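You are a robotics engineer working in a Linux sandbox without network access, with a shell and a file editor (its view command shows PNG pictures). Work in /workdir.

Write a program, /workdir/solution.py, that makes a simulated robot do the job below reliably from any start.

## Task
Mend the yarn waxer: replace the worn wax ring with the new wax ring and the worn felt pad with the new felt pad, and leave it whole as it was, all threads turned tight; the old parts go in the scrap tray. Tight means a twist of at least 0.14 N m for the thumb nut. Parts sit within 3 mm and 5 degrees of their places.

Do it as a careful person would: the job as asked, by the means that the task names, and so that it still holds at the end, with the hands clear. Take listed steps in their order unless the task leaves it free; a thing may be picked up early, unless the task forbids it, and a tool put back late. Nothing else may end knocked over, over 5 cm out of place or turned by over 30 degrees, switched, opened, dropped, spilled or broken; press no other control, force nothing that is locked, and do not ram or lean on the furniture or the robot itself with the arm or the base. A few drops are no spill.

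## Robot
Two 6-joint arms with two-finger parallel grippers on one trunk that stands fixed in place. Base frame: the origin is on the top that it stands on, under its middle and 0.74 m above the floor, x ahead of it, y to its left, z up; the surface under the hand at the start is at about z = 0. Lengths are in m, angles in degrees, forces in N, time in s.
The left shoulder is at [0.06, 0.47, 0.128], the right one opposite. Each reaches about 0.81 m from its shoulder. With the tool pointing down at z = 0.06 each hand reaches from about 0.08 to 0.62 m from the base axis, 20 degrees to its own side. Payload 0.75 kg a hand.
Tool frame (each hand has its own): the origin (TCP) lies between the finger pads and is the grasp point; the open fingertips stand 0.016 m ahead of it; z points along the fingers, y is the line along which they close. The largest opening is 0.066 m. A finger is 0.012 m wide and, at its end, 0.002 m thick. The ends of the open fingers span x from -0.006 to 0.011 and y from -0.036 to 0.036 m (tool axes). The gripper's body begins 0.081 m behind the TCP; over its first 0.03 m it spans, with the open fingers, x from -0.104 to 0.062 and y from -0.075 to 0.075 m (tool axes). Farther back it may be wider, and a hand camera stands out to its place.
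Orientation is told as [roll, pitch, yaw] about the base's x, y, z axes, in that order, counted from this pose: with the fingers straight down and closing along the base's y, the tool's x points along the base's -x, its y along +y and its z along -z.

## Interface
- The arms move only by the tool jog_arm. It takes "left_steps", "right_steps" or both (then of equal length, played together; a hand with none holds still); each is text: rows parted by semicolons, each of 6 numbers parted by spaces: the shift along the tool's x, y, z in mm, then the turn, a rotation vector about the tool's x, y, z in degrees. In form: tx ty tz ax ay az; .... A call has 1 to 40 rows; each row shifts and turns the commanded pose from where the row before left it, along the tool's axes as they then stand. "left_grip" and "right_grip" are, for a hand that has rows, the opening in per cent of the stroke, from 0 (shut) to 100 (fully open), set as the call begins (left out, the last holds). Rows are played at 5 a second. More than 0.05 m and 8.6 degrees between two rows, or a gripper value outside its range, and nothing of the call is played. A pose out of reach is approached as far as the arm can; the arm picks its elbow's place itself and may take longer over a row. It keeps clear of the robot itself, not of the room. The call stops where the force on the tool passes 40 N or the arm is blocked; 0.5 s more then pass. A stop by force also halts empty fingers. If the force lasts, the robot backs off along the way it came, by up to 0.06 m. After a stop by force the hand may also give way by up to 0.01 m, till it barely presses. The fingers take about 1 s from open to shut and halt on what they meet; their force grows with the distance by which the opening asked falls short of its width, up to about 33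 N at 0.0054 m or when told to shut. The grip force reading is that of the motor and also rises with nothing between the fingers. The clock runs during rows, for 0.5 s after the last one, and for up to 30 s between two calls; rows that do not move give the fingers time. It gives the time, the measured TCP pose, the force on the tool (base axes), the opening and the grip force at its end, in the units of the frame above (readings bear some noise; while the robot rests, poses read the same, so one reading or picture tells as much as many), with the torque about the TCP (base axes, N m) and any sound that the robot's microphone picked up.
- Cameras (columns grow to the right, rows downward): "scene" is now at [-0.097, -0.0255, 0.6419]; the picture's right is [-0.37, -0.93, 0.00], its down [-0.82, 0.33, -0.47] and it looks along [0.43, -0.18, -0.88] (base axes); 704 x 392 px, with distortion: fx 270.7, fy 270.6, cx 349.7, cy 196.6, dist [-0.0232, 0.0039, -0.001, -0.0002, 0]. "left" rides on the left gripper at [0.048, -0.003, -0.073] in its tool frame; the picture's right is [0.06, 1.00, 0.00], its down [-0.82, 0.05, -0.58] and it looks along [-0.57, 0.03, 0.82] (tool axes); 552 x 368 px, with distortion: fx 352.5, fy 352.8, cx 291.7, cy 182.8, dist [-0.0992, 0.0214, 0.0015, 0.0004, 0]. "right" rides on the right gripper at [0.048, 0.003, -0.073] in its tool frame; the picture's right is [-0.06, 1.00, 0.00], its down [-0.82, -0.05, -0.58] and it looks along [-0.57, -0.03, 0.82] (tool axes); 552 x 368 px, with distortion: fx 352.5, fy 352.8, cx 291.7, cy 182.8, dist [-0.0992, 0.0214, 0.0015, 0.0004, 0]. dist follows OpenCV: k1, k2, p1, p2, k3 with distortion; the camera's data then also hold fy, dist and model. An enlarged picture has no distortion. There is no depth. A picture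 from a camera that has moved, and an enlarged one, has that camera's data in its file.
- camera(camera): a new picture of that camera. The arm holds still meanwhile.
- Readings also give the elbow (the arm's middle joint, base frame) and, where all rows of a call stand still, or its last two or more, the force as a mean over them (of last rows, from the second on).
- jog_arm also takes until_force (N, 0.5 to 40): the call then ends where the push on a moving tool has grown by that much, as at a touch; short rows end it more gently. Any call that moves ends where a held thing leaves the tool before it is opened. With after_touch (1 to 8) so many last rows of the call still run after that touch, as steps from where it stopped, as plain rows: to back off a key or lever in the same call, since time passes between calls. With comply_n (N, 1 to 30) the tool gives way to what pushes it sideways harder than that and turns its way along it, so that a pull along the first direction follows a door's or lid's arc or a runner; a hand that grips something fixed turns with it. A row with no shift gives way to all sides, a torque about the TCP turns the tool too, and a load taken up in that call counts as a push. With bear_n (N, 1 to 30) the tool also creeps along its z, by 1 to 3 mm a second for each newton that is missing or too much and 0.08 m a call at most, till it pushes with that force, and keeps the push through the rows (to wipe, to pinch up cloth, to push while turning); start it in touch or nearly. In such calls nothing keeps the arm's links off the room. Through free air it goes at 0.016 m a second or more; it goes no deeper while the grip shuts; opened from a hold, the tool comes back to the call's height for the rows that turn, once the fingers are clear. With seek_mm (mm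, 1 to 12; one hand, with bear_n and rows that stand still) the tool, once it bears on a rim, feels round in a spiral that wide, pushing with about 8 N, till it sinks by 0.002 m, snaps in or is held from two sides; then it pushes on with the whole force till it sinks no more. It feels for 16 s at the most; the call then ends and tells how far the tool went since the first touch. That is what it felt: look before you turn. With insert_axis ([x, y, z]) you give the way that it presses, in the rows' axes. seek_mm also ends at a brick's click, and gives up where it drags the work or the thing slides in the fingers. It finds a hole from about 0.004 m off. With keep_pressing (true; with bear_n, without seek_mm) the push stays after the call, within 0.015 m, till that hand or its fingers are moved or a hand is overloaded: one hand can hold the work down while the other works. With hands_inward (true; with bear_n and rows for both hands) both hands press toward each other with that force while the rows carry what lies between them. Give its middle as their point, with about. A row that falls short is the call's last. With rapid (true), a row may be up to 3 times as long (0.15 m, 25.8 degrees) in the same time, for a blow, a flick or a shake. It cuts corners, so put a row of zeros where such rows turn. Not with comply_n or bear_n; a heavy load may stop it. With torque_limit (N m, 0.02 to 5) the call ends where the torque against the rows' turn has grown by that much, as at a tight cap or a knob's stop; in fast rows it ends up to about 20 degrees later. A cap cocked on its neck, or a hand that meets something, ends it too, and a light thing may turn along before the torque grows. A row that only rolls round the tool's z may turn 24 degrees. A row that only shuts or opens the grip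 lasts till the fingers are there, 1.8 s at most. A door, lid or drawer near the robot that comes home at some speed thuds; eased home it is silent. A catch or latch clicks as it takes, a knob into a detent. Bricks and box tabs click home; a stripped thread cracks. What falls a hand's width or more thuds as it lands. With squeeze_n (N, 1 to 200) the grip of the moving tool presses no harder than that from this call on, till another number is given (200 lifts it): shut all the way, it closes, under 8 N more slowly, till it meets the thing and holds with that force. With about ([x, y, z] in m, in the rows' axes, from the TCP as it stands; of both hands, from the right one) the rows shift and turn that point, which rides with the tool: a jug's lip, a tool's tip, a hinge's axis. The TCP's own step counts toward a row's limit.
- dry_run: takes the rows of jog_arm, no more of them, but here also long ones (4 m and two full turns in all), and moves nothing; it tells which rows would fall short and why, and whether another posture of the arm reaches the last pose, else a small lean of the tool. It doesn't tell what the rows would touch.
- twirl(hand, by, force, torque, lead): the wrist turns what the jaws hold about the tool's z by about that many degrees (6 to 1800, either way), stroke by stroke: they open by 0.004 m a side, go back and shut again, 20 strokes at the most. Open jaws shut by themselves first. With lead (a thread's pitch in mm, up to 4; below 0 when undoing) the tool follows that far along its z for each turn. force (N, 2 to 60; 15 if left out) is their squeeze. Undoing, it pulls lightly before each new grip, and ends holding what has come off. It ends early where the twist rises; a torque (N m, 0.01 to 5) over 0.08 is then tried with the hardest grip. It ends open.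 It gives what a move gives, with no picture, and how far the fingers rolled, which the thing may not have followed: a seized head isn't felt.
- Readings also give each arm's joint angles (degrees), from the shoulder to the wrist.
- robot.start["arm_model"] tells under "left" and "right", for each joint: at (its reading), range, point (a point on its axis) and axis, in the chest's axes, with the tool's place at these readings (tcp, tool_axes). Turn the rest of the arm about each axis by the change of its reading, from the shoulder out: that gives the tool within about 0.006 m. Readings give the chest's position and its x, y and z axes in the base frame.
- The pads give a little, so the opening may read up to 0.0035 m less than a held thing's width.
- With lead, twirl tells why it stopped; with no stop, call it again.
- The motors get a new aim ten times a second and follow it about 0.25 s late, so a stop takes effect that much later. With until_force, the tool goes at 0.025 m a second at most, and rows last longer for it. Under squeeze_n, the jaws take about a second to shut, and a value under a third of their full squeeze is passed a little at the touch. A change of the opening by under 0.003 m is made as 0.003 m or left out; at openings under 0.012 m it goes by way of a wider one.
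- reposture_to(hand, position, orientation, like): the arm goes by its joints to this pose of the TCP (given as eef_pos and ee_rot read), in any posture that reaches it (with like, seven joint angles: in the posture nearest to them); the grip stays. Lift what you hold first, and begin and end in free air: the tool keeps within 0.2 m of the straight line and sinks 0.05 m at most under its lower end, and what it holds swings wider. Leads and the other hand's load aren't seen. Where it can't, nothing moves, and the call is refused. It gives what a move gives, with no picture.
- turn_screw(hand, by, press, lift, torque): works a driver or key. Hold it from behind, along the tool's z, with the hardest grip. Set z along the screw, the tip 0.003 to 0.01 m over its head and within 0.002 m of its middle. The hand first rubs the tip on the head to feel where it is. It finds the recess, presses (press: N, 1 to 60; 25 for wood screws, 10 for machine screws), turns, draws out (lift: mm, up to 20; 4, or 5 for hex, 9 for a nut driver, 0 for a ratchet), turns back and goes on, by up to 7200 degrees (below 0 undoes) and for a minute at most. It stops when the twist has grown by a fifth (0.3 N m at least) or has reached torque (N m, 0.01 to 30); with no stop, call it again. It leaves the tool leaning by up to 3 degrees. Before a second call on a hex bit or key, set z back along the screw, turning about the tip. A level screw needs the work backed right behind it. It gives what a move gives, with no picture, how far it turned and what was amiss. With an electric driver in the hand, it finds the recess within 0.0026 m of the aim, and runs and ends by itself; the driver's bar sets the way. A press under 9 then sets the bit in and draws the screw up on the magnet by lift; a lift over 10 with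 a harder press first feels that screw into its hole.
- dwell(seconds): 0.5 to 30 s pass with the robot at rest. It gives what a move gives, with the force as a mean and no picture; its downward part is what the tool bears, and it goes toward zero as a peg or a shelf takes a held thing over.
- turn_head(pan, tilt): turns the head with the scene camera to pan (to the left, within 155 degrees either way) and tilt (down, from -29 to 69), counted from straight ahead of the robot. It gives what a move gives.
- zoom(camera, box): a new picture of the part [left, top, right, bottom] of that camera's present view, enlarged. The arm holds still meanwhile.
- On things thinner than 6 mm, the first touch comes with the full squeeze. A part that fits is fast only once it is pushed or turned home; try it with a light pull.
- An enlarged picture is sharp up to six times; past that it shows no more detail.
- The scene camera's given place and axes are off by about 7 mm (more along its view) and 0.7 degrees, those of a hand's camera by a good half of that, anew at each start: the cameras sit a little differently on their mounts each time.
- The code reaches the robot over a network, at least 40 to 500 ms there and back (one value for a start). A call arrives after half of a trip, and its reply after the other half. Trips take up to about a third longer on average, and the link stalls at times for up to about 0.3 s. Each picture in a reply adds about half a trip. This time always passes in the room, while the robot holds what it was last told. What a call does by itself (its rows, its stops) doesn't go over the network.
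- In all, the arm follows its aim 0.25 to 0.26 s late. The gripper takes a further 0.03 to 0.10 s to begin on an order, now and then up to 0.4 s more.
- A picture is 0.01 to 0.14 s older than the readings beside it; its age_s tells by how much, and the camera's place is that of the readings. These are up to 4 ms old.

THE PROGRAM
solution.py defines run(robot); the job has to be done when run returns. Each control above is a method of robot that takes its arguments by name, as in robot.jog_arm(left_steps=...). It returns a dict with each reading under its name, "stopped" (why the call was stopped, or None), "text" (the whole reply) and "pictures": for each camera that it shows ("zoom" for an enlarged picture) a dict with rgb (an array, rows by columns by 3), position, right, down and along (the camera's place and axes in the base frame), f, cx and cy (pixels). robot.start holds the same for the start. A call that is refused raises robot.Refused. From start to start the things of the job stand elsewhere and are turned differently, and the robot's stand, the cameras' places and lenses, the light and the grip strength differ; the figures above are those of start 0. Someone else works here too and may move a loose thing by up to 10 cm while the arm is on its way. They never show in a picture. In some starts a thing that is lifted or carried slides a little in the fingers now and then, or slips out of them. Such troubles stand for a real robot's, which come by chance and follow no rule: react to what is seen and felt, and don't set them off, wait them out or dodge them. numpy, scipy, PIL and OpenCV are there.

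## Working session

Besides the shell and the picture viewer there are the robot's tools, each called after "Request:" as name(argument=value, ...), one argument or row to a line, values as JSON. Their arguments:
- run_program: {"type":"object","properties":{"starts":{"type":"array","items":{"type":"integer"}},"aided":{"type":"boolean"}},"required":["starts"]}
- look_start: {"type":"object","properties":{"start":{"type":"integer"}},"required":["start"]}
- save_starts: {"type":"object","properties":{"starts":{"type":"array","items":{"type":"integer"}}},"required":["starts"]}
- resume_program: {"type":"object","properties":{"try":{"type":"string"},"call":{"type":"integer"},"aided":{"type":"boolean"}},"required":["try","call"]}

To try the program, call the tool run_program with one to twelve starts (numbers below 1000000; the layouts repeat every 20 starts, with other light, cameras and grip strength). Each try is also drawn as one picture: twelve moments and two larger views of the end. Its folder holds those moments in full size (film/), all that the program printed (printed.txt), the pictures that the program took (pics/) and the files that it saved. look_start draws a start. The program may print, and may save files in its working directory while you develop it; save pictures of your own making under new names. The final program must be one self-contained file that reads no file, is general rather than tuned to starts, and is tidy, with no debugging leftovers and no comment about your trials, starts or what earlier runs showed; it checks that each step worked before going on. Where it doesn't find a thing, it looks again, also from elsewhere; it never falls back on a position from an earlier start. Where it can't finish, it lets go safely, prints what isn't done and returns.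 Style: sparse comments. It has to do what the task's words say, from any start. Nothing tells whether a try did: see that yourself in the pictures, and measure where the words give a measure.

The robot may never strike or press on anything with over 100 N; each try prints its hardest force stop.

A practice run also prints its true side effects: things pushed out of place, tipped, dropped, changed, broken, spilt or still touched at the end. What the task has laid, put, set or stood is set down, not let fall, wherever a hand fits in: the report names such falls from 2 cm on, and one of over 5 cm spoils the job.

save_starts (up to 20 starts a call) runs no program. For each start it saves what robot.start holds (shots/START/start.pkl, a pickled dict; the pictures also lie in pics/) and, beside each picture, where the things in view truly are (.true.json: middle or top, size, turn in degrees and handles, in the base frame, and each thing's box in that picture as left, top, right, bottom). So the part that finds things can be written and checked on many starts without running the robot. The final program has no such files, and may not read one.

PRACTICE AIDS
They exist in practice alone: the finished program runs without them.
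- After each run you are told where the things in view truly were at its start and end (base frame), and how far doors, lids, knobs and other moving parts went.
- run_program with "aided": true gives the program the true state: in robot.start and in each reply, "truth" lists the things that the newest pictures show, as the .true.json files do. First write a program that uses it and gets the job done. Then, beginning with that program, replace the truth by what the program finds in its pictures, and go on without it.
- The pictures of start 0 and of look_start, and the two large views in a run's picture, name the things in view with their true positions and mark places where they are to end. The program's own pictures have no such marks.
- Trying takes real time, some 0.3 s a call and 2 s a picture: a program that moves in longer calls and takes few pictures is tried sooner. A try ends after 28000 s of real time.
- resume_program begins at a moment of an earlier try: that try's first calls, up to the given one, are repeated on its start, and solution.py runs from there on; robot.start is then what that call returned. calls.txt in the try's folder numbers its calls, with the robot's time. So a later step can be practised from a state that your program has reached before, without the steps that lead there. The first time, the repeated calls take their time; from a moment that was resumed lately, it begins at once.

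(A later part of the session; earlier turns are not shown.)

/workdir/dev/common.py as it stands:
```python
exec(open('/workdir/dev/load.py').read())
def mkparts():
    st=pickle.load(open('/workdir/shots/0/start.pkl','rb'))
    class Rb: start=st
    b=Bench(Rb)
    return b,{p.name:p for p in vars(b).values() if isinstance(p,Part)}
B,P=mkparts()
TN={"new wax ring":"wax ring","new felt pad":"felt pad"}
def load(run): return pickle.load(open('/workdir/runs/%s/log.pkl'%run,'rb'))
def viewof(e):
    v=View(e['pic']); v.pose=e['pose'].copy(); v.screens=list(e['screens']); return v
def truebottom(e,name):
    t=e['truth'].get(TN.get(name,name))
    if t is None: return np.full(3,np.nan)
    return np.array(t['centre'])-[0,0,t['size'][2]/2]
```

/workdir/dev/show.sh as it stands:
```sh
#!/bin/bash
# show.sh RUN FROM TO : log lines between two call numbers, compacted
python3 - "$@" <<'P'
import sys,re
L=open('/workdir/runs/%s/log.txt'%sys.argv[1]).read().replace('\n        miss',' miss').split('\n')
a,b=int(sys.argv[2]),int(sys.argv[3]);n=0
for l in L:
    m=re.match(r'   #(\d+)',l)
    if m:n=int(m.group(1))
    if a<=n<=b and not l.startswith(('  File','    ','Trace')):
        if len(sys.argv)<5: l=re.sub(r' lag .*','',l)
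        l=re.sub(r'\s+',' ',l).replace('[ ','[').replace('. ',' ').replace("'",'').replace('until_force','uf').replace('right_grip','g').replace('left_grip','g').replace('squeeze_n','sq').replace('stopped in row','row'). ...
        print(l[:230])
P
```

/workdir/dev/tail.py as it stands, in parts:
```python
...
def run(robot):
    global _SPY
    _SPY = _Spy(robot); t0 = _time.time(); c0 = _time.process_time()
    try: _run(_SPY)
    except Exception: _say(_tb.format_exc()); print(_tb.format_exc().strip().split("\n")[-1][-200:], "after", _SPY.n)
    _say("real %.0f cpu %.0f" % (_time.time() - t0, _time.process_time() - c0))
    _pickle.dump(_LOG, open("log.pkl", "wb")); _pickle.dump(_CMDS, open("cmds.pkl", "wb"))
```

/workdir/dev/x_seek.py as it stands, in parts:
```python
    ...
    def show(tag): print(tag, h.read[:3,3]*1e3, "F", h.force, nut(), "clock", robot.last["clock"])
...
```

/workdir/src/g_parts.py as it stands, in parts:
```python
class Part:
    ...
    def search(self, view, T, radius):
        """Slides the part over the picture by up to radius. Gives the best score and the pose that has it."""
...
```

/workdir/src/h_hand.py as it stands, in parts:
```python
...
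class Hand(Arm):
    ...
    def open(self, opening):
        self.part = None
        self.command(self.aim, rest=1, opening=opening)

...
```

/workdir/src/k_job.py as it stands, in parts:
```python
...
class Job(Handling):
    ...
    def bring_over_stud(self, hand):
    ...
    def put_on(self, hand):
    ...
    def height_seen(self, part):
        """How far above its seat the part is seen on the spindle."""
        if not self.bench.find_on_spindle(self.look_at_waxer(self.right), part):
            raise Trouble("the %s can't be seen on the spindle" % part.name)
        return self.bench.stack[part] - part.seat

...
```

```bash
cd /workdir && dev/show.sh 039_start4 356 385 | cut -c1-200; for r in 5 6 7 12 18; do echo "== $r"; python3 - $r <<'P'
import re,subprocess,sys
r='039_start'+sys.argv[1]
L=open('/workdir/runs/%s/log.txt'%r).read()
m=re.search(r'install new felt pad.*?put_on.*?bring_over_stud.*?slide \w+ .*?#(\d+)\).*?height_seen.*?#(\d+)\)',L,re.S)
o=subprocess.run(['dev/show.sh',r,str(int(m.group(1))+1),str(int(m.group(2))-2)],capture_output=True,text=True).stdout
print('\n'.join(re.sub(r'\[[^\]]*\] \{uf: \d+\} ','',l)[:150] for l in o.split('\n') if l.startswith((' #',' find'))))
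P
done
```

```text
 #356 l [-21.6 -260.4 47.2 -0.6 -2.3 61.1] {g: 100.0} p [198.7 218.9 158.2] F [-1.9 2.9 -1 ] tz 0.03 w 66.0/0.1 miss [-2.8 -2.6 3.7]
 #357 l [7.5 2 77.1 0.6 2.1 -0.8] {uf: 20} p [204 221.1 87.4] F [0.4 -0.6 2 ] tz 0.02 w 66.0/0.1 miss [2.5 -0.5 1.8]
 #358 camera {camera: left}
 find[358] identify new felt pad 5 score 1.02 at [213.2 212.4 11.6] moved [1.1 -0.4 -0.4] tilt 1 -true [-1.8 1.5 -0.9]
 find[358] identify new felt pad 66 score 0.96 at [213.6 212.1 11.1] moved [1.5 -2.3 -0.2] tilt 4 -true [-1.6 1.2 -1.4]
close_on left new felt pad (after #358)
 #359 l [-18.6 0.2 38.2 1.6 -1.2 -0.5] {uf: 20, g: 72.16} p [215.4 205.3 49 ] F [-0.5 1.1 1.7] tz -0.03 w 47.6/0.1 miss [1.6 -0.3 0.7]
 #360 camera {camera: left}
 find[360] measure new felt pad 1 score 1.06 at [213.4 212.5 11.9] moved [0.2 0.1 0.3] tilt 2 -true [-1.7 1.6 -0.6]
 #361 l [1.7 -1.7 7.5 -0.1 -1 0.6] {uf: 12} p [214.9 204.9 41.5] F [-0.2 -0.7 2.4] tz 0.01 w 47.6/0.1 miss [1.1 -1.1 0.8]
 #362 l [1.7 -0.1 6.1 -0.5 0.2 0.3] {uf: 12} p [213 205.7 34.9] F [0.6 -0.3 3 ] tz 0.02 w 47.6/0.1 miss [-0.9 -0.2 -0.3]
 #363 l [-0.3 1.6 4.6 -0 0.2 -0.3] {uf: 12} p [213.7 206 29.5] F [0.4 -0.4 3.1] tz -0.02 w 47.6/0.1 miss [-0.3 0.2 -0.7]
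 #364 l [0 0 0 0 0 0.] {sq: 1.8, g: 0.0} p [211.9 205.4 28.7] F [-1.4 -0.1 1.5] tz 0.03 w 30.5/0.9 
 #365 l [-7.2 0.5 -29.8 0 -1.7 -0.1] p [213.3 206.2 51.9] F [-0.4 0.1 -0.5] tz 0.02 w 14.2/0.1 STOP the held thing left the tool miss [1.4 0.8 3.2]
TROUBLE the new felt pad slipped out of the fingers (after #365)
recover new felt pad (after #365)
 #366 l [0 0 0 0 0 0.] {g: 66.11} p [213.4 206.3 51.9] F [0.3 -0.4 -0.8] tz 0.01 w 43.2/0.1 
survey (after #366)
 #367 l [-7.4 1.5 -107.8 0 -0.8 -0.1] p [213.1 206.9 152.4] F [0.3 -0.4 -3.1] tz -0.02 w 43.2/0.1 miss [-0.4 0.8 -2.1]
 #368 l [59.9 260.2 -54.2 -1.8 3.5 -59.9] p [304.1 467.9 208.2] F [-3.4 -0.8 -4.1] tz 0.04 w 43.2/0.0 miss [0.5 0.2 -1.2]
 #369 zoom {camera: scene, box: [135, 110, 581, 297]}
 #370 zoom {camera: scene, box: [297, 163, 409, 236]}
 waxer[370] True rough [247.6 -43.9 -0 ] tilt 0.03 -true [1.6 2.1]
 survey True [257.5 -340 ] [227.5 207.5]
look_for new felt pad (after #370)
 find[370] find_on_spindle new felt pad 13 score -0.01 at [247.5 -43.9 75.3] moved [-0.2 -0 6.3] tilt 0 -true [34.5 -256.9 62.8]
spot new felt pad (after #370)
 #371 zoom {camera: scene, box: [229, 197, 275, 239]}
 find[371] identify new felt pad 5 score 0.96 at [211.9 215.7 8.7] moved [0.6 1.6 -3.3] tilt 1 -true [-1.2 2.6 -3.9]
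 find[371] identify new felt pad 66 score 1.15 at [212.3 216 8 ] moved [1 0.3 -3.3] tilt 4 -true [-0.9 2.8 -4.5]
install new felt pad (after #371)
fetch new felt pad (after #371)
pick left new felt pad (after #371)
 #372 l [-18.8 -256.1 51.1 -0.1 -2.5 60.7] {g: 100.0} p [200 225.8 155.7] F [-1.5 3.4 -1.8] tz 0.02 w 66.0/0.0 miss [-1.7 0.8 1.2]
 #373 l [5.1 -0.2 74.7 1 1.5 -0.7] {uf: 20} p [203.9 222 85.9] F [0.7 -1 3.2] tz -0.05 w 66.0/0.2 miss [2.2 -3.1 0.5]
 #374 camera {camera: left}
 find[374] identify new felt pad 5 score 0.94 at [211.2 214.7 12 ] moved [-0.6 -1 0 ] tilt 1 -true [-1.8 1.7 -0.5]
 find[374] identify new felt pad 66 score 0.97 at [211.5 214.9 12.4] moved [-0.4 -2.2 1.1] tilt 4 -true [-1.8 1.9 -0.2]
close_on left new felt pad (after #374)
 #375 l [-16.8 -0.2 36.5 0.5 -0.7 -0.2] {uf: 20, g: 72.16} p [212.7 210 49.1] F [0 1 1.3] tz -0.03 w 48.0/0.1 miss [0.9 2.2 0.4]
 #376 camera {camera: left}
 find[376] measure new felt pad 1 score 1.00 at [211.5 214.4 11.9] moved [0.2 -0.3 -0.1] tilt 2 -true [-1.7 1.5 -0.6]
 #377 l [-1 -1.7 8.2 -0.6 -1.5 0.8] {uf: 12} p [214.2 205.5 42.5] F [1.3 -0.4 2.1] tz 0.03 w 48.0/0.0 miss [2.5 -2.4 1.7]
 #378 l [3.6 -0.9 7 0 0.6 -0 ] {uf: 12} p [211 208.4 35.1] F [0.7 -0.6 2.4] tz -0.03 w 48.0/0.0 miss [-0.8 0.6 -0.2]
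 #379 l [-1 1 4.8 0.2 0.2 -0.4] {uf: 12} p [211.2 207.8 30.5] F [0.4 -0.7 2.3] tz 0.02 w 48.0/0.1 miss [-0.8 0.1 0.2]
 #380 l [0 0 0 0 0 0.] {sq: 1.8, g: 0.0} p [210.1 208.8 28.7] F [0 0.6 2.7] tz -0.01 w 26.8/3.0 
 #381 l [-7.1 0.3 -29.7 0 -1.6 -0 ] p [211.3 208.3 51.2] F [0.4 0.4 -4 ] tz -0.03 w 27.0/4.4 miss [1.2 -0.5 2.5]
 #382 camera {camera: left}
 find[382] measure_hold new felt pad 15 score 1.02 at [211.9 212.3 31.8] moved [0.8 -1.2 -2.7] tilt 7 -true [-0.4 -0.2 -3.7]
 find[382] measure_hold new felt pad 1 score 0.91 at [211.4 213.1 33.1] moved [0.3 -0.5 -1.4] tilt 4 -true [-0.9 0.3 -2.4]
set_down left (after #382)
 #383 l [-4.9 1.4 -103.6 -0 -0 -0.1] p [209.4 210.2 153.6] F [0.1 -0.6 -2.7] tz -0.03 w 27.0/4.6 miss [-1.3 1.9 -0.9]
 #384 l [-156.2 -18.9 10.3 1.6 3.8 90.6] p [156.2 45.9 151.3] F [-0.9 6.8 -1.9] tz -0.01 w 27.0/3.9 miss [0.3 1.1 -3 ]
 #385 l [-3.2 -2.3 102.9 -0.1 -0.3 0.2] {uf: 20} p [156.3 40.9 51.6] F [-0.3 -1 3.2] tz -0.01 w 27.0/3.9 miss [0.5 -4.1 -1.3]
== 5
 #357 l p [259.7 8.9 127.7] F [1.3 0 2.6] tz 0.01 w 29.6/2.1 miss [0.1 -0.6 5 ]
 #358 l p [259.5 9.4 114.3] F [1 -2.5 2.5] tz 0.00 w 29.6/2.5 miss [-0.1 -0.1 -1.4]
 #359 camera {camera: left}
 find[359] measure_hold new felt pad 15 score 0.97 at [257.4 4.8 95.3] moved [-0.1 -0 -0.2] tilt 0 -true [0.4 -1.2 -3.2]
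 find[359] measure_hold new felt pad 1 score 0.92 at [257.4 4.8 95.3] moved [-0.1 0 -0.1] tilt 1 -true [0.4 -1.2 -3.2]
 #360 l p [259.5 8.4 104.7] F [1.3 -3.6 5.4] tz 0.00 w 29.6/2.3 miss [-0.1 -1.1 1.2]
 #361 l p [259.6 9.1 96 ] F [0.7 -3.6 3.2] tz -0.01 w 29.6/2.1 miss [-0 -0.4 3.1]
 #362 l p [259.1 10.1 85.5] F [-2.9 6.4 -2.2] tz 0.01 w 29.6/1.0 STOP touch miss [-0.5 0.6 3.1]
 #363 l [0 0 0 0 0 0.] {g: 66.11} p [258.7 11.8 85.9] F [-2.5 5.2 -1.8] tz -0.01 w 43.7/0.1 
== 6
 #364 l p [140.3 -18.8 126.7] F [1 -8.2 1.6] tz -0.04 w 29.4/1.2 miss [0.7 0.6 -1.8]
 #365 l p [140.3 -19.1 122.2] F [0.5 -3.1 1.6] tz 0.00 w 29.4/1.5 miss [0.7 0.4 0.5]
 #366 camera {camera: left}
 find[366] measure_hold new felt pad 15 score 1.00 at [140.8 -24.7 98 ] moved [0 0.1 0.1] tilt 0 -true [1.8 0.3 -2.5]
 find[366] measure_hold new felt pad 1 score 1.00 at [140.8 -24.7 98 ] moved [-0 0.1 0.1] tilt 0 -true [1.8 0.3 -2.5]
 #367 l p [139.6 -18.9 112.8] F [1.9 -3.9 2.5] tz 0.01 w 29.4/0.3 miss [-0.1 0.7 1.4]
 #368 l p [139.6 -19.4 101 ] F [-0.7 3.7 -2.8] tz 0.02 w 26.4/3.7 STOP touch miss [-0.1 0.3 0.8]
 #369 l p [140 -19.6 94.2] F [1.1 -3.6 9.1] tz 0.00 w 26.7/4.1 miss [0.2 0.2 4.9]
 #370 l p [139.8 -19.3 90.1] F [-0.2 1.5 2 ] tz 0.02 w 26.7/4.5 STOP touch miss [-0 0.5 12.5]
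 #371 l [0 0 0 0 0 0.] {g: 66.11} p [138.4 -19.5 90.6] F [-0.7 6.7 -1.2] tz -0.02 w 43.5/0.1 
== 7
 #390 r p [198.5 -141.9 124.8] F [0.9 0.2 3.2] tz -0.01 w 29.1/2.3 miss [-0.5 0.3 -0 ]
 #391 r p [199 -142.7 117.5] F [0.6 1.3 3 ] tz 0.02 w 29.1/2.6 miss [-0.1 -0.5 -0.1]
 #392 camera {camera: right}
 find[392] measure_hold new felt pad 15 score 0.94 at [203.3 -156.7 96.8] moved [-0.1 -0 0.3] tilt 1 -true [-0.6 -4.7 -2.7]
 find[392] measure_hold new felt pad 1 score 0.94 at [203.3 -156.7 96.8] moved [-0.1 -0.1 0.3] tilt 1 -true [-0.6 -4.7 -2.7]
 #393 r p [199.8 -143.1 106.5] F [0.9 1.9 3.2] tz -0.02 w 29.1/1.9 miss [0.8 -1.1 0.3]
 #394 r p [199.6 -143.2 94.7] F [0.8 0.6 2.9] tz 0.00 w 29.1/2.4 miss [0.5 -1.2 -0.5]
 #395 r p [200.1 -142.2 86.6] F [1.8 -3.5 9.4] tz 0.05 w 29.1/1.8 miss [0.9 -0.2 2.4]
 #396 r p [200 -142.7 87 ] F [-1.4 -3 -1.1] tz 0.01 w 29.1/1.7 STOP touch miss [0.8 -0.7 13.8]
 #397 r [0 0 0 0 0 0.] {g: 66.11} p [199.3 -143.3 87 ] F [-2.3 -3.8 -0.5] tz 0.04 w 43.8/0.0 
== 12
 #370 r p [254.2 -15.2 124.2] F [-0.5 -1.9 -0.6] tz 0.02 w 29.3/2.5 miss [0.8 -1 1.3]
 #371 r p [253.7 -14.6 118.9] F [0.6 2 3.2] tz -0.01 w 29.3/2.8 miss [0.4 -0.4 2.4]
 #372 camera {camera: right}
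 find[372] measure_hold new felt pad 15 score 0.97 at [248.1 -23.3 99.3] moved [0 0.1 -0.1] tilt 1 -true [-2.9 5.7 -3.2]
 find[372] measure_hold new felt pad 1 score 1.00 at [248.1 -23.3 99.3] moved [0 0 -0.1] tilt 1 -true [-2.9 5.7 -3.2]
 #373 r p [254.3 -15.1 106.8] F [0.2 -1.2 1.8] tz 0.03 w 29.3/1.8 miss [1.1 -1 -0.4]
 #374 r p [255 -13.6 96.7] F [-0.4 -1.9 -1.5] tz -0.01 w 26.2/2.9 STOP the held thing left the tool miss [1.9 0.3 0.8]
 #375 r p [255 -13.7 96.6] F [-0.7 -4 -2.1] tz 0.00 w 26.6/3.5 miss [1.9 0.3 0.9]
 #376 r p [254.6 -14.4 93.1] F [-2.3 -5 -6.2] tz 0.03 w 26.6/4.1 STOP touch miss [1.5 -0.4 9 ]
 #377 r p [255 -13.5 90.1] F [1.9 0.6 9.3] tz -0.03 w 26.6/3.3 miss [1.9 0.5 7.3]
 #378 r p [254.7 -13.9 83.5] F [-1.7 -5.3 -3.8] tz -0.02 w 26.6/3.0 STOP touch miss [1.7 0.1 10.9]
 #379 r [0 0 0 0 0 0.] {g: 66.11} p [253.8 -14.4 84 ] F [-1.7 -6.5 -1.1] tz 0.04 w 43.7/0.0 
== 18
 #355 r p [311.8 -68.7 120.5] F [1.2 1.7 2.3] tz -0.01 w 29.6/2.0 miss [0.5 0.6 -0.4]
 #356 r p [312.3 -69.8 111.5] F [3.9 5.6 0.8] tz 0.01 w 29.6/1.9 miss [0.9 -0.4 -2.3]
 #357 camera {camera: right}
 find[357] measure_hold new felt pad 15 score 0.97 at [311.1 -80.5 94.3] moved [0 0 -0.2] tilt 1 -true [-2.9 -2.6 -2.2]
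 find[357] measure_hold new felt pad 1 score 0.93 at [311.1 -80.6 94.5] moved [-0.1 -0 -0 ] tilt 0 -true [-3 -2.6 -2 ]
 #358 r p [311.3 -69.2 103 ] F [1.1 0.3 2.3] tz 0.02 w 29.6/1.4 miss [-0.2 0.1 2 ]
 #359 r p [311.2 -69.8 90.9] F [1 1.7 2.9] tz 0.01 w 29.6/1.0 miss [-0.3 -0.4 0.3]
 #360 r p [311.1 -69.7 83.9] F [0.4 -0.4 3.5] tz -0.03 w 29.6/2.1 STOP touch miss [-0.4 -0.3 3.7]
 #361 r [0 0 0 0 0 0.] {g: 66.11} p [308.3 -70.5 84.6] F [-2.4 -3.2 -0.8] tz -0.05 w 43.7/0.1 
```

```bash
cd /workdir && dev/show.sh 039_start10 292 317 | grep -v "^ #.*miss" | cut -c1-170; cat dev/v2.py
```

```text
 #293 camera {camera: right}
 find[293] measure_hold porcelain disc 15 score 1.07 at [143.3 -198.4 21.2] moved [-0.3 -1.2 -0.1] tilt 3 -true [1.2 0.5 -0.3]
 find[293] measure_hold porcelain disc 1 score 1.07 at [143.3 -198.3 21.2] moved [-0.3 -1.2 -0.1] tilt 3 -true [1.2 0.5 -0.3]
put_on right (after #293)
bring_over_stud right (after #293)
 #297 camera {camera: right}
 find[297] measure_hold porcelain disc 15 score 1.01 at [197.7 -47.8 124.7] moved [0 0.1 -0.2] tilt 1 -true [-0.3 1.2 -0.8]
 find[297] measure_hold porcelain disc 1 score 1.02 at [197.7 -47.8 124.8] moved [0 0.1 -0.1] tilt 1 -true [-0.3 1.2 -0.7]
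 waxer[297] False 
 waxer[297] False rough
look_at_waxer right (after #297)
 #300 camera {camera: right}
 find[300] measure_hold porcelain disc 15 score 1.01 at [141.4 -225.9 139.6] moved [-0 -0.1 0 ] tilt 1 -true [-0.6 1.1 -0.9]
 find[300] measure_hold porcelain disc 1 score 1.01 at [141.4 -225.9 139.6] moved [-0 -0.1 0 ] tilt 1 -true [-0.6 1.1 -0.9]
 waxer[300] True [196.9 -50.7 0.1] tilt 0.03 -true [-0.1 0.3]
 #303 camera {camera: right}
 find[303] measure_hold porcelain disc 15 score 1.03 at [196.9 -49.6 124.3] moved [0 0 0.] tilt 0 -true [-1.1 0.4 -1.2]
 find[303] measure_hold porcelain disc 1 score 1.03 at [196.9 -49.6 124.3] moved [0 0 -0.] tilt 0 -true [-1.1 0.4 -1.2]
 waxer[303] False 
 waxer[303] False rough
TROUBLE the waxer isnt where it was (after #303)
recover porcelain disc (after #303)
 #304 l [0 0 0 0 0 0.] {g: 90.77} p [300.7 462.2 209.4] F [0.5 -0.4 -0.2] tz 0.03 w 60.0/0.1 
survey (after #304)
 #307 zoom {camera: scene, box: [134, 105, 577, 296]}
 #308 zoom {camera: scene, box: [302, 160, 409, 272]}
 waxer[308] True rough [196.7 -50.3 -0 ] tilt 0.02 -true [-0.3 0.7]
 survey True [345 -300.] [330 267.5]
install porcelain disc (after #308)
fetch porcelain disc (after #308)
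put_on right (after #308)
bring_over_stud right (after #308)
 #311 camera {camera: right}
 find[311] measure_hold porcelain disc 15 score 0.97 at [198.1 -48.4 125.7] moved [0 0 -0.1] tilt 1 -true [-0.9 0.5 -0.8]
 find[311] measure_hold porcelain disc 1 score 0.96 at [198.1 -48.4 125.8] moved [0 -0 -0.] tilt 0 -true [-0.9 0.5 -0.7]
 waxer[311] False 
 waxer[311] False rough
look_at_waxer right (after #311)
 #314 camera {camera: right}
 find[314] measure_hold porcelain disc 15 score 0.98 at [144 -225.4 141.4] moved [0 -0.1 0.1] tilt 2 -true [-0.1 0.5 -1.1]
 find[314] measure_hold porcelain disc 1 score 0.98 at [144 -225.4 141.4] moved [0 -0.1 0.1] tilt 2 -true [-0.1 0.5 -1.1]
 waxer[314] True [196.9 -50.7 0 ] tilt 0.02 -true [-0.1 0.3]
 #317 camera {camera: right}
 find[317] measure_hold porcelain disc 15 score 0.98 at [197.2 -46.9 128 ] moved [-0 0 -0.] tilt 1 -true [-0.7 1.1 -0.5]
 find[317] measure_hold porcelain disc 1 score 0.96 at [197.2 -46.9 128.1] moved [-0 0 0.] tilt 1 -true [-0.7 1.1 -0.4]
 waxer[317] False 
 waxer[317] False rough
TROUBLE the waxer isnt where it was (after #317)
recover porcelain disc (after #317)
survey (after #317)
exec(open('/workdir/dev/common.py').read())
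cols=int(sys.argv[1]); ims=[]
for arg in sys.argv[2:]:
  run,sel=arg.split(':'); last={}
  for e in load(run):
    if e['kind']=='waxer' and str(e['n']) in sel.split(','): last[e['n']]=e
  for e in last.values():
    v=viewof(e); im=bgr(v).copy()
    for _,pts,_ in waxer_contours(v,{P[n]:h for n,h in e['stack'].items()})(e['T'],2): dots(im,v.pixels(pts[v.shows(pts)]),(255,0,255),1)
    dots(im,v.pixels(apply(e['T'],[[0,0,STUD_TOP]])),(0,255,255),2)
    cv2.putText(im,'%s %d %s'%(run[9:],e['n'],e['ok']),(3,14),0,.5,(255,255,0),1); ims.append(cv2.resize(im,(int(im.shape[1]*368/im.shape[0]),368)))
mont(ims,cols,'pics/m.png')
```

```bash
cd /workdir && dev/show.sh 039_start15 255 335 | grep -v "^ #[0-9]* [lr] .*miss" | grep -v "score -\?0\.[012]" | cut -c1-170 | head -90
```

```text
 #255 camera {camera: right}
 find[255] measure_hold worn wax ring 15 score 0.77 at [197.9 -364 139.5] moved [0.1 0 0 ] tilt 0 -true [-0.1 -5 -0.5]
 find[255] measure_hold worn wax ring 1 score 0.77 at [197.9 -364 139.5] moved [0.1 0 0.1] tilt 0 -true [-0.1 -5 -0.5]
 tray[255] True [230 -462.5] -true [-3 -3.5]
set_down right (after #255)
 #259 camera {camera: right}
 find[259] measure_hold worn wax ring 15 score 0.86 at [222.6 -438.3 39.4] moved [0 -0.1 -0 ] tilt 0 -true [-3.3 -3.3 -1.6]
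 find[259] measure_hold worn wax ring 1 score 0.85 at [222.6 -438.3 39.4] moved [0 -0.1 -0 ] tilt 1 -true [-3.3 -3.3 -1.6]
 #263 r [0 0 0 0 0 0.] {g: 75.64} p [228.9 -430.4 23.3] F [2.9 1.4 -2.4] tz 0.02 w 50.1/0.0 
scrap worn wax ring (after #265)
look_into_tray (after #265)
 #268 camera {camera: right}
 tray[268] True [230 -462.5] -true [-3 -3.5]
 find[268] identify worn wax ring 5 score 0.84 at [224.9 -438 5.2] moved [0.3 -0.2 1.2] tilt 0 -true [-2.2 -4 1.2]
 find[268] identify worn wax ring 66 score 0.85 at [225.1 -439.4 3.1] moved [0.5 -4.3 -5.1] tilt 3 -true [-2 -5 -0.9]
install new wax ring (after #268)
fetch new wax ring (after #268)
pick left new wax ring (after #268)
 #273 camera {camera: left}
 find[273] identify new wax ring 5 score 1.07 at [180.4 121.5 12 ] moved [-0.8 -0.9 0 ] tilt 1 -true [-4.6 -3.4 0 ]
 find[273] identify new wax ring 66 score 1.09 at [180.4 121.3 12.5] moved [-0.9 -3.9 0.3] tilt 5 -true [-4.7 -3.1 0.5]
close_on left new wax ring (after #273)
 #275 camera {camera: left}
 find[275] measure new wax ring 1 score 1.07 at [180.7 121.8 12.2] moved [0.3 0.2 0.1] tilt 1 -true [-4.4 -3.1 0.2]
 #279 l [0 0 0 0 0 0.] {sq: 16, g: 0.0} p [182.9 112 29.5] F [0.7 -1.2 5.5] tz -0.02 w 36.6/14.9 
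 #281 camera {camera: left}
 find[281] measure_hold new wax ring 15 score 0.99 at [181.2 121.8 32.6] moved [-0.2 0.9 0.1] tilt 3 -true [-5 -2.8 0.6]
 find[281] measure_hold new wax ring 1 score 0.97 at [181.2 121.8 32.5] moved [-0.2 0.9 0.1] tilt 3 -true [-4.9 -2.8 0.5]
set_down left (after #281)
 #285 camera {camera: left}
 find[285] measure_hold new wax ring 15 score 0.94 at [144.1 -21.6 35.4] moved [0 0.1 0.2] tilt 1 -true [-4.9 -3.7 -0.6]
 find[285] measure_hold new wax ring 1 score 0.95 at [144.1 -21.6 35.5] moved [0 0.1 0.2] tilt 0 -true [-4.9 -3.6 -0.5]
 #289 l [0 0 0 0 0 0.] {g: 75.64} p [138.7 -34 15 ] F [-0.3 5.5 -0.5] tz -0.04 w 49.5/0.2 
pick right new wax ring (after #291)
 #296 camera {camera: right}
 find[296] identify new wax ring 5 score 0.99 at [142.2 -23.3 -0.7] moved [1.8 -0.6 -0.7] tilt 0 -true [-2.8 -3.4 -0.7]
 find[296] identify new wax ring 66 score 1.10 at [142.3 -23 -0.3] moved [1.8 -2.9 -6.5] tilt 5 -true [-2.9 -3.6 -0.4]
close_on right new wax ring (after #296)
 #298 camera {camera: right}
TROUBLE the new wax ring isnt where it was (after #298)
recover new wax ring (after #298)
survey (after #298)
 #301 zoom {camera: scene, box: [112, 98, 588, 303]}
 #302 zoom {camera: scene, box: [347, 163, 476, 272]}
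 waxer[302] True rough [182.6 -179 -0 ] tilt 0.01 -true [-3.4 -4 ]
 survey True [230 -460.] [220 102.5]
look_for new wax ring (after #302)
spot new wax ring (after #302)
 #303 zoom {camera: scene, box: [342, 244, 393, 296]}
 find[303] identify new wax ring 5 score 1.07 at [52.4 -63.2 -1.2] moved [-13.5 3.6 -1.2] tilt 0 -true [-3.6 -5.2 -1.2]
 find[303] identify new wax ring 66 score 1.06 at [52.7 -62.9 -1 ] moved [-13.3 1.1 -7.2] tilt 2 -true [-3.5 -5.1 -1 ]
 #304 zoom {camera: scene, box: [145, 90, 190, 123]}
 #305 zoom {camera: scene, box: [120, 91, 167, 124]}
 #306 zoom {camera: scene, box: [178, 88, 221, 120]}
 #308 camera {camera: right}
 waxer[308] True [183.2 -178.6 0.1] tilt 0.03 -true [-2.8 -3.6]
spot new wax ring (after #308)
 find[308] identify new wax ring 66 score 0.32 at [321.3 217.3 -1.7] moved [-13.4 -13 -7.9] tilt 29 -true [265.9 279.2 -2.8]
 #310 camera {camera: right}
 waxer[310] True [183.5 -179.5 0 ] tilt 0.02 -true [-2.5 -4.5]
spot new wax ring (after #310)
 #312 camera {camera: right}
 waxer[312] True [182.4 -179 -0.1] tilt 0.02 -true [-3.6 -4 ]
spot new wax ring (after #312)
 #314 camera {camera: right}
 waxer[314] True [182 -180.2 0 ] tilt 0.02 -true [-4 -5.2]
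spot new wax ring (after #314)
 #317 camera {camera: left}
 waxer[317] True [182.5 -180.1 0 ] tilt 0.01 -true [-3.5 -5.1]
spot new wax ring (after #317)
 #319 camera {camera: left}
 waxer[319] False 
 waxer[319] False rough
spot new wax ring (after #319)
 #323 camera {camera: right}
 waxer[323] False 
 waxer[323] False rough
spot new wax ring (after #323)
 #326 camera {camera: right}
 waxer[326] False 
 waxer[326] False rough
spot new wax ring (after #326)
 find[326] identify new wax ring 66 score 0.36 at [184.7 -195.8 15.4] moved [0.6 -10.5 0.6] tilt 23 -true [128.2 -134.6 14.8]
 find[326] identify new wax ring 66 score 0.35 at [407.6 -363.6 2.3] moved [-14.6 -6.5 -3.8] tilt 45 -true [357.2 -305 0 ]
TROUBLE the new wax ring cant be found (after #326)
recover new wax ring (after #326)
survey (after #326)
 #329 zoom {camera: scene, box: [112, 98, 588, 304]}
 #330 zoom {camera: scene, box: [347, 163, 476, 272]}
 waxer[330] True rough [182.6 -178.9 -0 ] tilt 0.01 -true [-3.4 -3.9]
```

```bash
cd /workdir && wc -l src/*.py && cat src/a_geom.py src/b_arm.py src/c_shapes.py
```

```text
  105 src/a_geom.py
  134 src/b_arm.py
   41 src/c_shapes.py
  196 src/d_vision.py
   42 src/e_calib.py
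   93 src/f_table.py
  117 src/g_parts.py
  154 src/h_hand.py
  168 src/i_bench.py
  177 src/j_handling.py
  357 src/k_job.py
 1584 total
"""Mend the yarn waxer: swap its wax ring and felt pad, and put it together again."""
from functools import cached_property, lru_cache
from itertools import product
from operator import itemgetter

import cv2
import numpy as np
from scipy.spatial.transform import Rotation

MM = 0.001
DEG = np.pi / 180
UP = np.array([0.0, 0.0, 1.0])
FINGERS_DOWN = np.diag([-1.0, 1.0, -1.0])
first = itemgetter(0)


class Trouble(Exception):
    """A step did not work."""


def pose(R, t):
    T = np.eye(4)
    T[:3, :3], T[:3, 3] = R, t
    return T


def inv(T):
    return pose(T[:3, :3].T, -T[:3, :3].T @ T[:3, 3])


def apply(T, points):
    return np.asarray(points, float) @ T[:3, :3].T + T[:3, 3]


def turn(vector):
    return Rotation.from_rotvec(vector).as_matrix()


def rotvec(R):
    return Rotation.from_matrix(R).as_rotvec()


def norm(v):
    return float(np.linalg.norm(v))


def unit(v):
    return np.asarray(v, float) / (norm(v) + 1e-12)


def skew(v):
    return np.cross(np.eye(3), v)


def nudged(T, twist):
    """T turned about its own origin by twist[3:] and shifted by twist[:3], in the outer axes."""
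    return pose(turn(twist[3:]) @ T[:3, :3], T[:3, 3] + twist[:3])


def twist_to(T, goal):
    return np.r_[goal[:3, 3] - T[:3, 3], rotvec(goal[:3, :3] @ T[:3, :3].T)]


def shifted(T, shift):
    return pose(T[:3, :3], T[:3, 3] + shift)


def turned(T, point, vector):
    """T turned about a point."""
    return pose(turn(vector), point) @ shifted(T, -point)


def at_height(T, z):
    return shifted(T, (z - T[2, 3]) * UP)


def upright(position, yaw=0.0):
    return pose(turn(yaw * UP), position)


def hand_pose(position, yaw):
    return pose(turn(yaw * UP) @ FINGERS_DOWN, position)


def yaw_of(T):
    return float(np.arctan2(-T[0, 1], T[1, 1]))


def tilt_of(T, axis=UP):
    return float(np.arccos(np.clip(T[:3, 2] @ axis, -1, 1)))


def swing(a, b):
    """The shortest turn that takes direction a to direction b, as a rotation vector."""
    axis = np.cross(a, b)
    return unit(axis) * np.arctan2(norm(axis), np.dot(a, b))


def heading(yaw):
    return np.array([np.cos(yaw), np.sin(yaw), 0.0])


def wrap(angle, period=2 * np.pi):
    return (angle + period / 2) % period - period / 2

JOINTS = [0, 1, 3, 4, 5, 6]


class Kinematics:
    def __init__(self, start, side):
        model, chest = start["arm_model"][side], np.array(start["chest position"])
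        self.home = np.radians(model["at"])[JOINTS]
        self.points = np.array(model["point"])[JOINTS] + chest
        self.axes = np.array([unit(model["axis"][j]) for j in JOINTS])
        R = Rotation.from_matrix(np.array(model["tool_axes"]).T).as_matrix()
        self.tool = pose(R, model["tcp"] + chest)
        self.shoulder, self.wrist = self.points[1], apply(inv(self.tool), self.points[4])
        self.span = norm(self.points[2] - self.points[1]) + norm(self.points[4] - self.points[2])

    def links(self, q):
        T, axes, points = np.eye(4), [], []
        for axis, point, R in zip(self.axes, self.points, turn(self.axes * (q - self.home)[:, None])):
            axes.append(T[:3, :3] @ axis)
            points.append(apply(T, point))
            T = T @ pose(R, point - R @ point)
        return T @ self.tool, np.array(axes), np.array(points)

    def forward(self, q):
        """The tool's pose and its Jacobian."""
        T, axes, points = self.links(q)
        return T, np.vstack([np.cross(axes, T[:3, 3] - points).T, axes.T])

    def solve(self, goal, q):
        q = np.array(q, float)
        for _ in range(40):
            T, J = self.forward(q)
            step = np.linalg.solve(J.T @ J + 1e-6 * np.eye(6), J.T @ twist_to(T, goal))
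            size = abs(step).max()
            q += step * min(1.0, 0.3 / (size + 1e-12))
            if size < 1e-6:
                break
        return q


class Arm:
    """An arm whose readings are off by joint offsets and whose joints stick within a band round their aim."""
    STROKE = 0.0661
    LEVERS = np.array([0.45, 0.45, 0.35, 0.2, 0.2, 0.02])
    BANDS = np.array([0.17, 0.62, 0.42, 0.25, 0.22, 0.2]) * DEG

    def __init__(self, robot, side, error):
        self.robot, self.side, self.error = robot, side, error
        self.chain = Kinematics(robot.start, side)
        self.note(robot.start)
        self.aim, self.strain = self.read, np.zeros(6)

    def note(self, reply):
        R = Rotation.from_euler("xyz", reply[self.side + "_ee_rot"], degrees=True).as_matrix()
        self.read = pose(R @ FINGERS_DOWN, reply[self.side + "_eef_pos"])
        self.q = self.chain.solve(self.read, np.radians(reply[self.side + "_joint angles"])[JOINTS])
        self.width = reply[self.side + "_gripper_width"]
        self.force = np.array(reply[self.side + "_ft_force"])
        self.twist = float(np.dot(reply[self.side + "_wrist_torque"], self.read[:3, 2]))

    @property
    def pose(self):
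        """Where the hand truly is."""
        return self.chain.forward(self.q + self.error[:6])[0] @ nudged(np.eye(4), self.error[6:])

    @property
    def lag(self):
        return np.clip(self.chain.solve(self.aim, self.q) - self.q, -2.5 * DEG, 2.5 * DEG)

    def joints_for(self, goal):
        return self.chain.solve(goal @ inv(nudged(np.eye(4), self.error[6:])), self.q) - self.error[:6]

    def joint_way(self, start, q):
        """How the joints run at the end of a straight way from the pose start to q."""
        T, J = self.chain.forward(q)
        return np.linalg.solve(J.T @ J + 1e-6 * np.eye(6), J.T @ twist_to(start, T))

    def bearing(self, point):
        return np.arctan2(*(point - self.chain.shoulder)[1::-1])

    def roll_at(self, T):
        return wrap(yaw_of(T) - self.bearing(apply(T, self.chain.wrist)))

    def reaches(self, T):
        tip, wrist = apply(T, [np.zeros(3), self.chain.wrist]) - self.chain.shoulder
        roll, out = abs(self.roll_at(T)), norm(wrist[:2])
        nearest = 0.155 if roll < 30 * DEG or T[2, 3] > 0.14 else 0.19
        if min(norm(tip[:2]), out) < nearest or norm(wrist) > self.chain.span - 0.014 or roll > 150 * DEG:
            return False
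        slope = np.arctan2(wrist[2], out) - np.arccos(norm(wrist) / self.chain.span)
        forearm = np.cos(slope) * unit(wrist * [1, 1, 0]) + np.sin(slope) * UP
        return forearm @ T[:3, 2] > np.cos(100 * DEG)

    def command(self, aim, step=0.03, spin=7 * DEG, rest=0, opening=None, **options):
        """Moves the commanded pose straight to aim, and returns why it stopped short, if it did."""
        twist = twist_to(self.aim, aim)
        count = int(np.clip(np.ceil(max(norm(twist[:3]) / step, norm(twist[3:]) / spin)), 1, 40 - rest))
        rows, T = [], self.aim
        for _ in range(count):
            rows.append(np.r_[twist[:3] @ T[:3, :3] / MM, twist[3:] @ T[:3, :3] / DEG] / count)
            T = nudged(T, twist / count)
        rows += [np.zeros(6)] * rest
        options[self.side + "_steps"] = "; ".join(" ".join("%.4f" % v for v in row) for row in rows)
        if opening is not None:
            options[self.side + "_grip"] = float(np.clip(100 * opening / self.STROKE, 0, 100))
        before, lag = self.read, self.lag
        reply = self.robot.jog_arm(**options)
        self.note(reply)
        if reply["stopped"]:
            self.aim, self.strain = self.read, np.zeros(6)
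        else:
            self.aim, went = aim, self.joint_way(before, self.q)
            self.strain = np.clip(self.strain + (self.lag - lag) / self.BANDS + went / (0.4 * DEG), -1, 1)
        return reply["stopped"]

    def move(self, goal, **options):
        """Heads for goal. The aim of a joint that has to set off or turn back first crosses that joint's band."""
        q = self.joints_for(goal)
        way = self.joint_way(self.read, q)
        share = np.clip(abs(way) * self.LEVERS / (2.5 * MM), 0, 1)
        lead = self.lag + share * (np.sign(way) - self.strain) * self.BANDS - 0.3 * (1 - share) * (q - self.q)
        return self.command(self.chain.forward(q + lead)[0], **options)

    def settle(self, goal, within):
        for _ in range(3):
            if norm(twist_to(self.pose, goal) * [1, 1, 1, 0.06, 0.06, 0.02]) > within:
                self.move(goal)

    def roll(self, angle, advance=0.0, **options):
        """Turns the last joint alone, while the hand goes along its axis by advance."""
        steps = int(np.ceil(abs(angle) / (170 * DEG)))
        for _ in range(steps):
            stopped = self.command(self.aim @ upright(advance / steps * UP, angle / steps), **options)
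            if stopped:
                return stopped
def circle(radius, z, count=60):
    angle = np.arange(count) * 2 * np.pi / count
    return np.c_[radius * np.cos(angle), radius * np.sin(angle), np.full(count, z)]


def puck(radius, bottom, top, bevel):
    rings = [(radius - bevel, bottom), (radius, bottom + bevel), (radius, top - bevel), (radius - bevel, top)]
    return np.vstack([circle(r, z) for r, z in rings])


def slab(half_length, half_width, bottom, top, rounding):
    arc = np.radians([0, 30, 60, 90])
    a, e = (grid.ravel() for grid in np.meshgrid(arc, arc))
    corner = rounding * np.c_[np.cos(e) * np.cos(a), np.cos(e) * np.sin(a), np.sin(e)]
    corner += np.array([half_length, half_width, (top - bottom) / 2]) - rounding
    return np.vstack([corner * signs for signs in product((1, -1), repeat=3)]) + (top + bottom) / 2 * UP


def grid(half_length, half_width, z, step=0.01):
    axes = [np.linspace(-half, half, int(2 * half / step) + 2) for half in (half_length, half_width)]
    x, y = np.meshgrid(*axes)
    return np.c_[x.ravel(), y.ravel(), np.full(x.size, z)]


TIPS = 16.1 * MM
TIP_MIDDLE = 3.4 * MM
FINGER = np.array([[13.5, 12.7, -8.9], [8.5, 1.9, 16.1], [8.5, -0.1, 16.1], [-1.3, -0.1, 16.1], [-15.7, 3.9, -23.9],
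                   [18.5, 23.5, -33.9], [-22.9, 5.9, -43.9], [20, 70, -40], [-20, 70, -40]]) * MM


def fingers(opening):
    return [(FINGER + [0, opening / 2, 0]) * [1, side, 1] for side in (1, -1)]


PLATE_HALF = np.array([0.11, 0.05])
PLATE_TOP = 17.3 * MM
PLATE = slab(*PLATE_HALF, 5.2 * MM, PLATE_TOP, 4 * MM)
STUD_TOP = 108 * MM
SPINDLE = puck(4.5 * MM, PLATE_TOP, STUD_TOP, 0)
TRAY_HALF, TRAY_FLOOR, TRAY_RIM = np.array([0.075, 0.06]), 4 * MM, 22 * MM
BOARD_HALF, BOARD_TOP = np.array([0.1, 0.11]), 12 * MM
```

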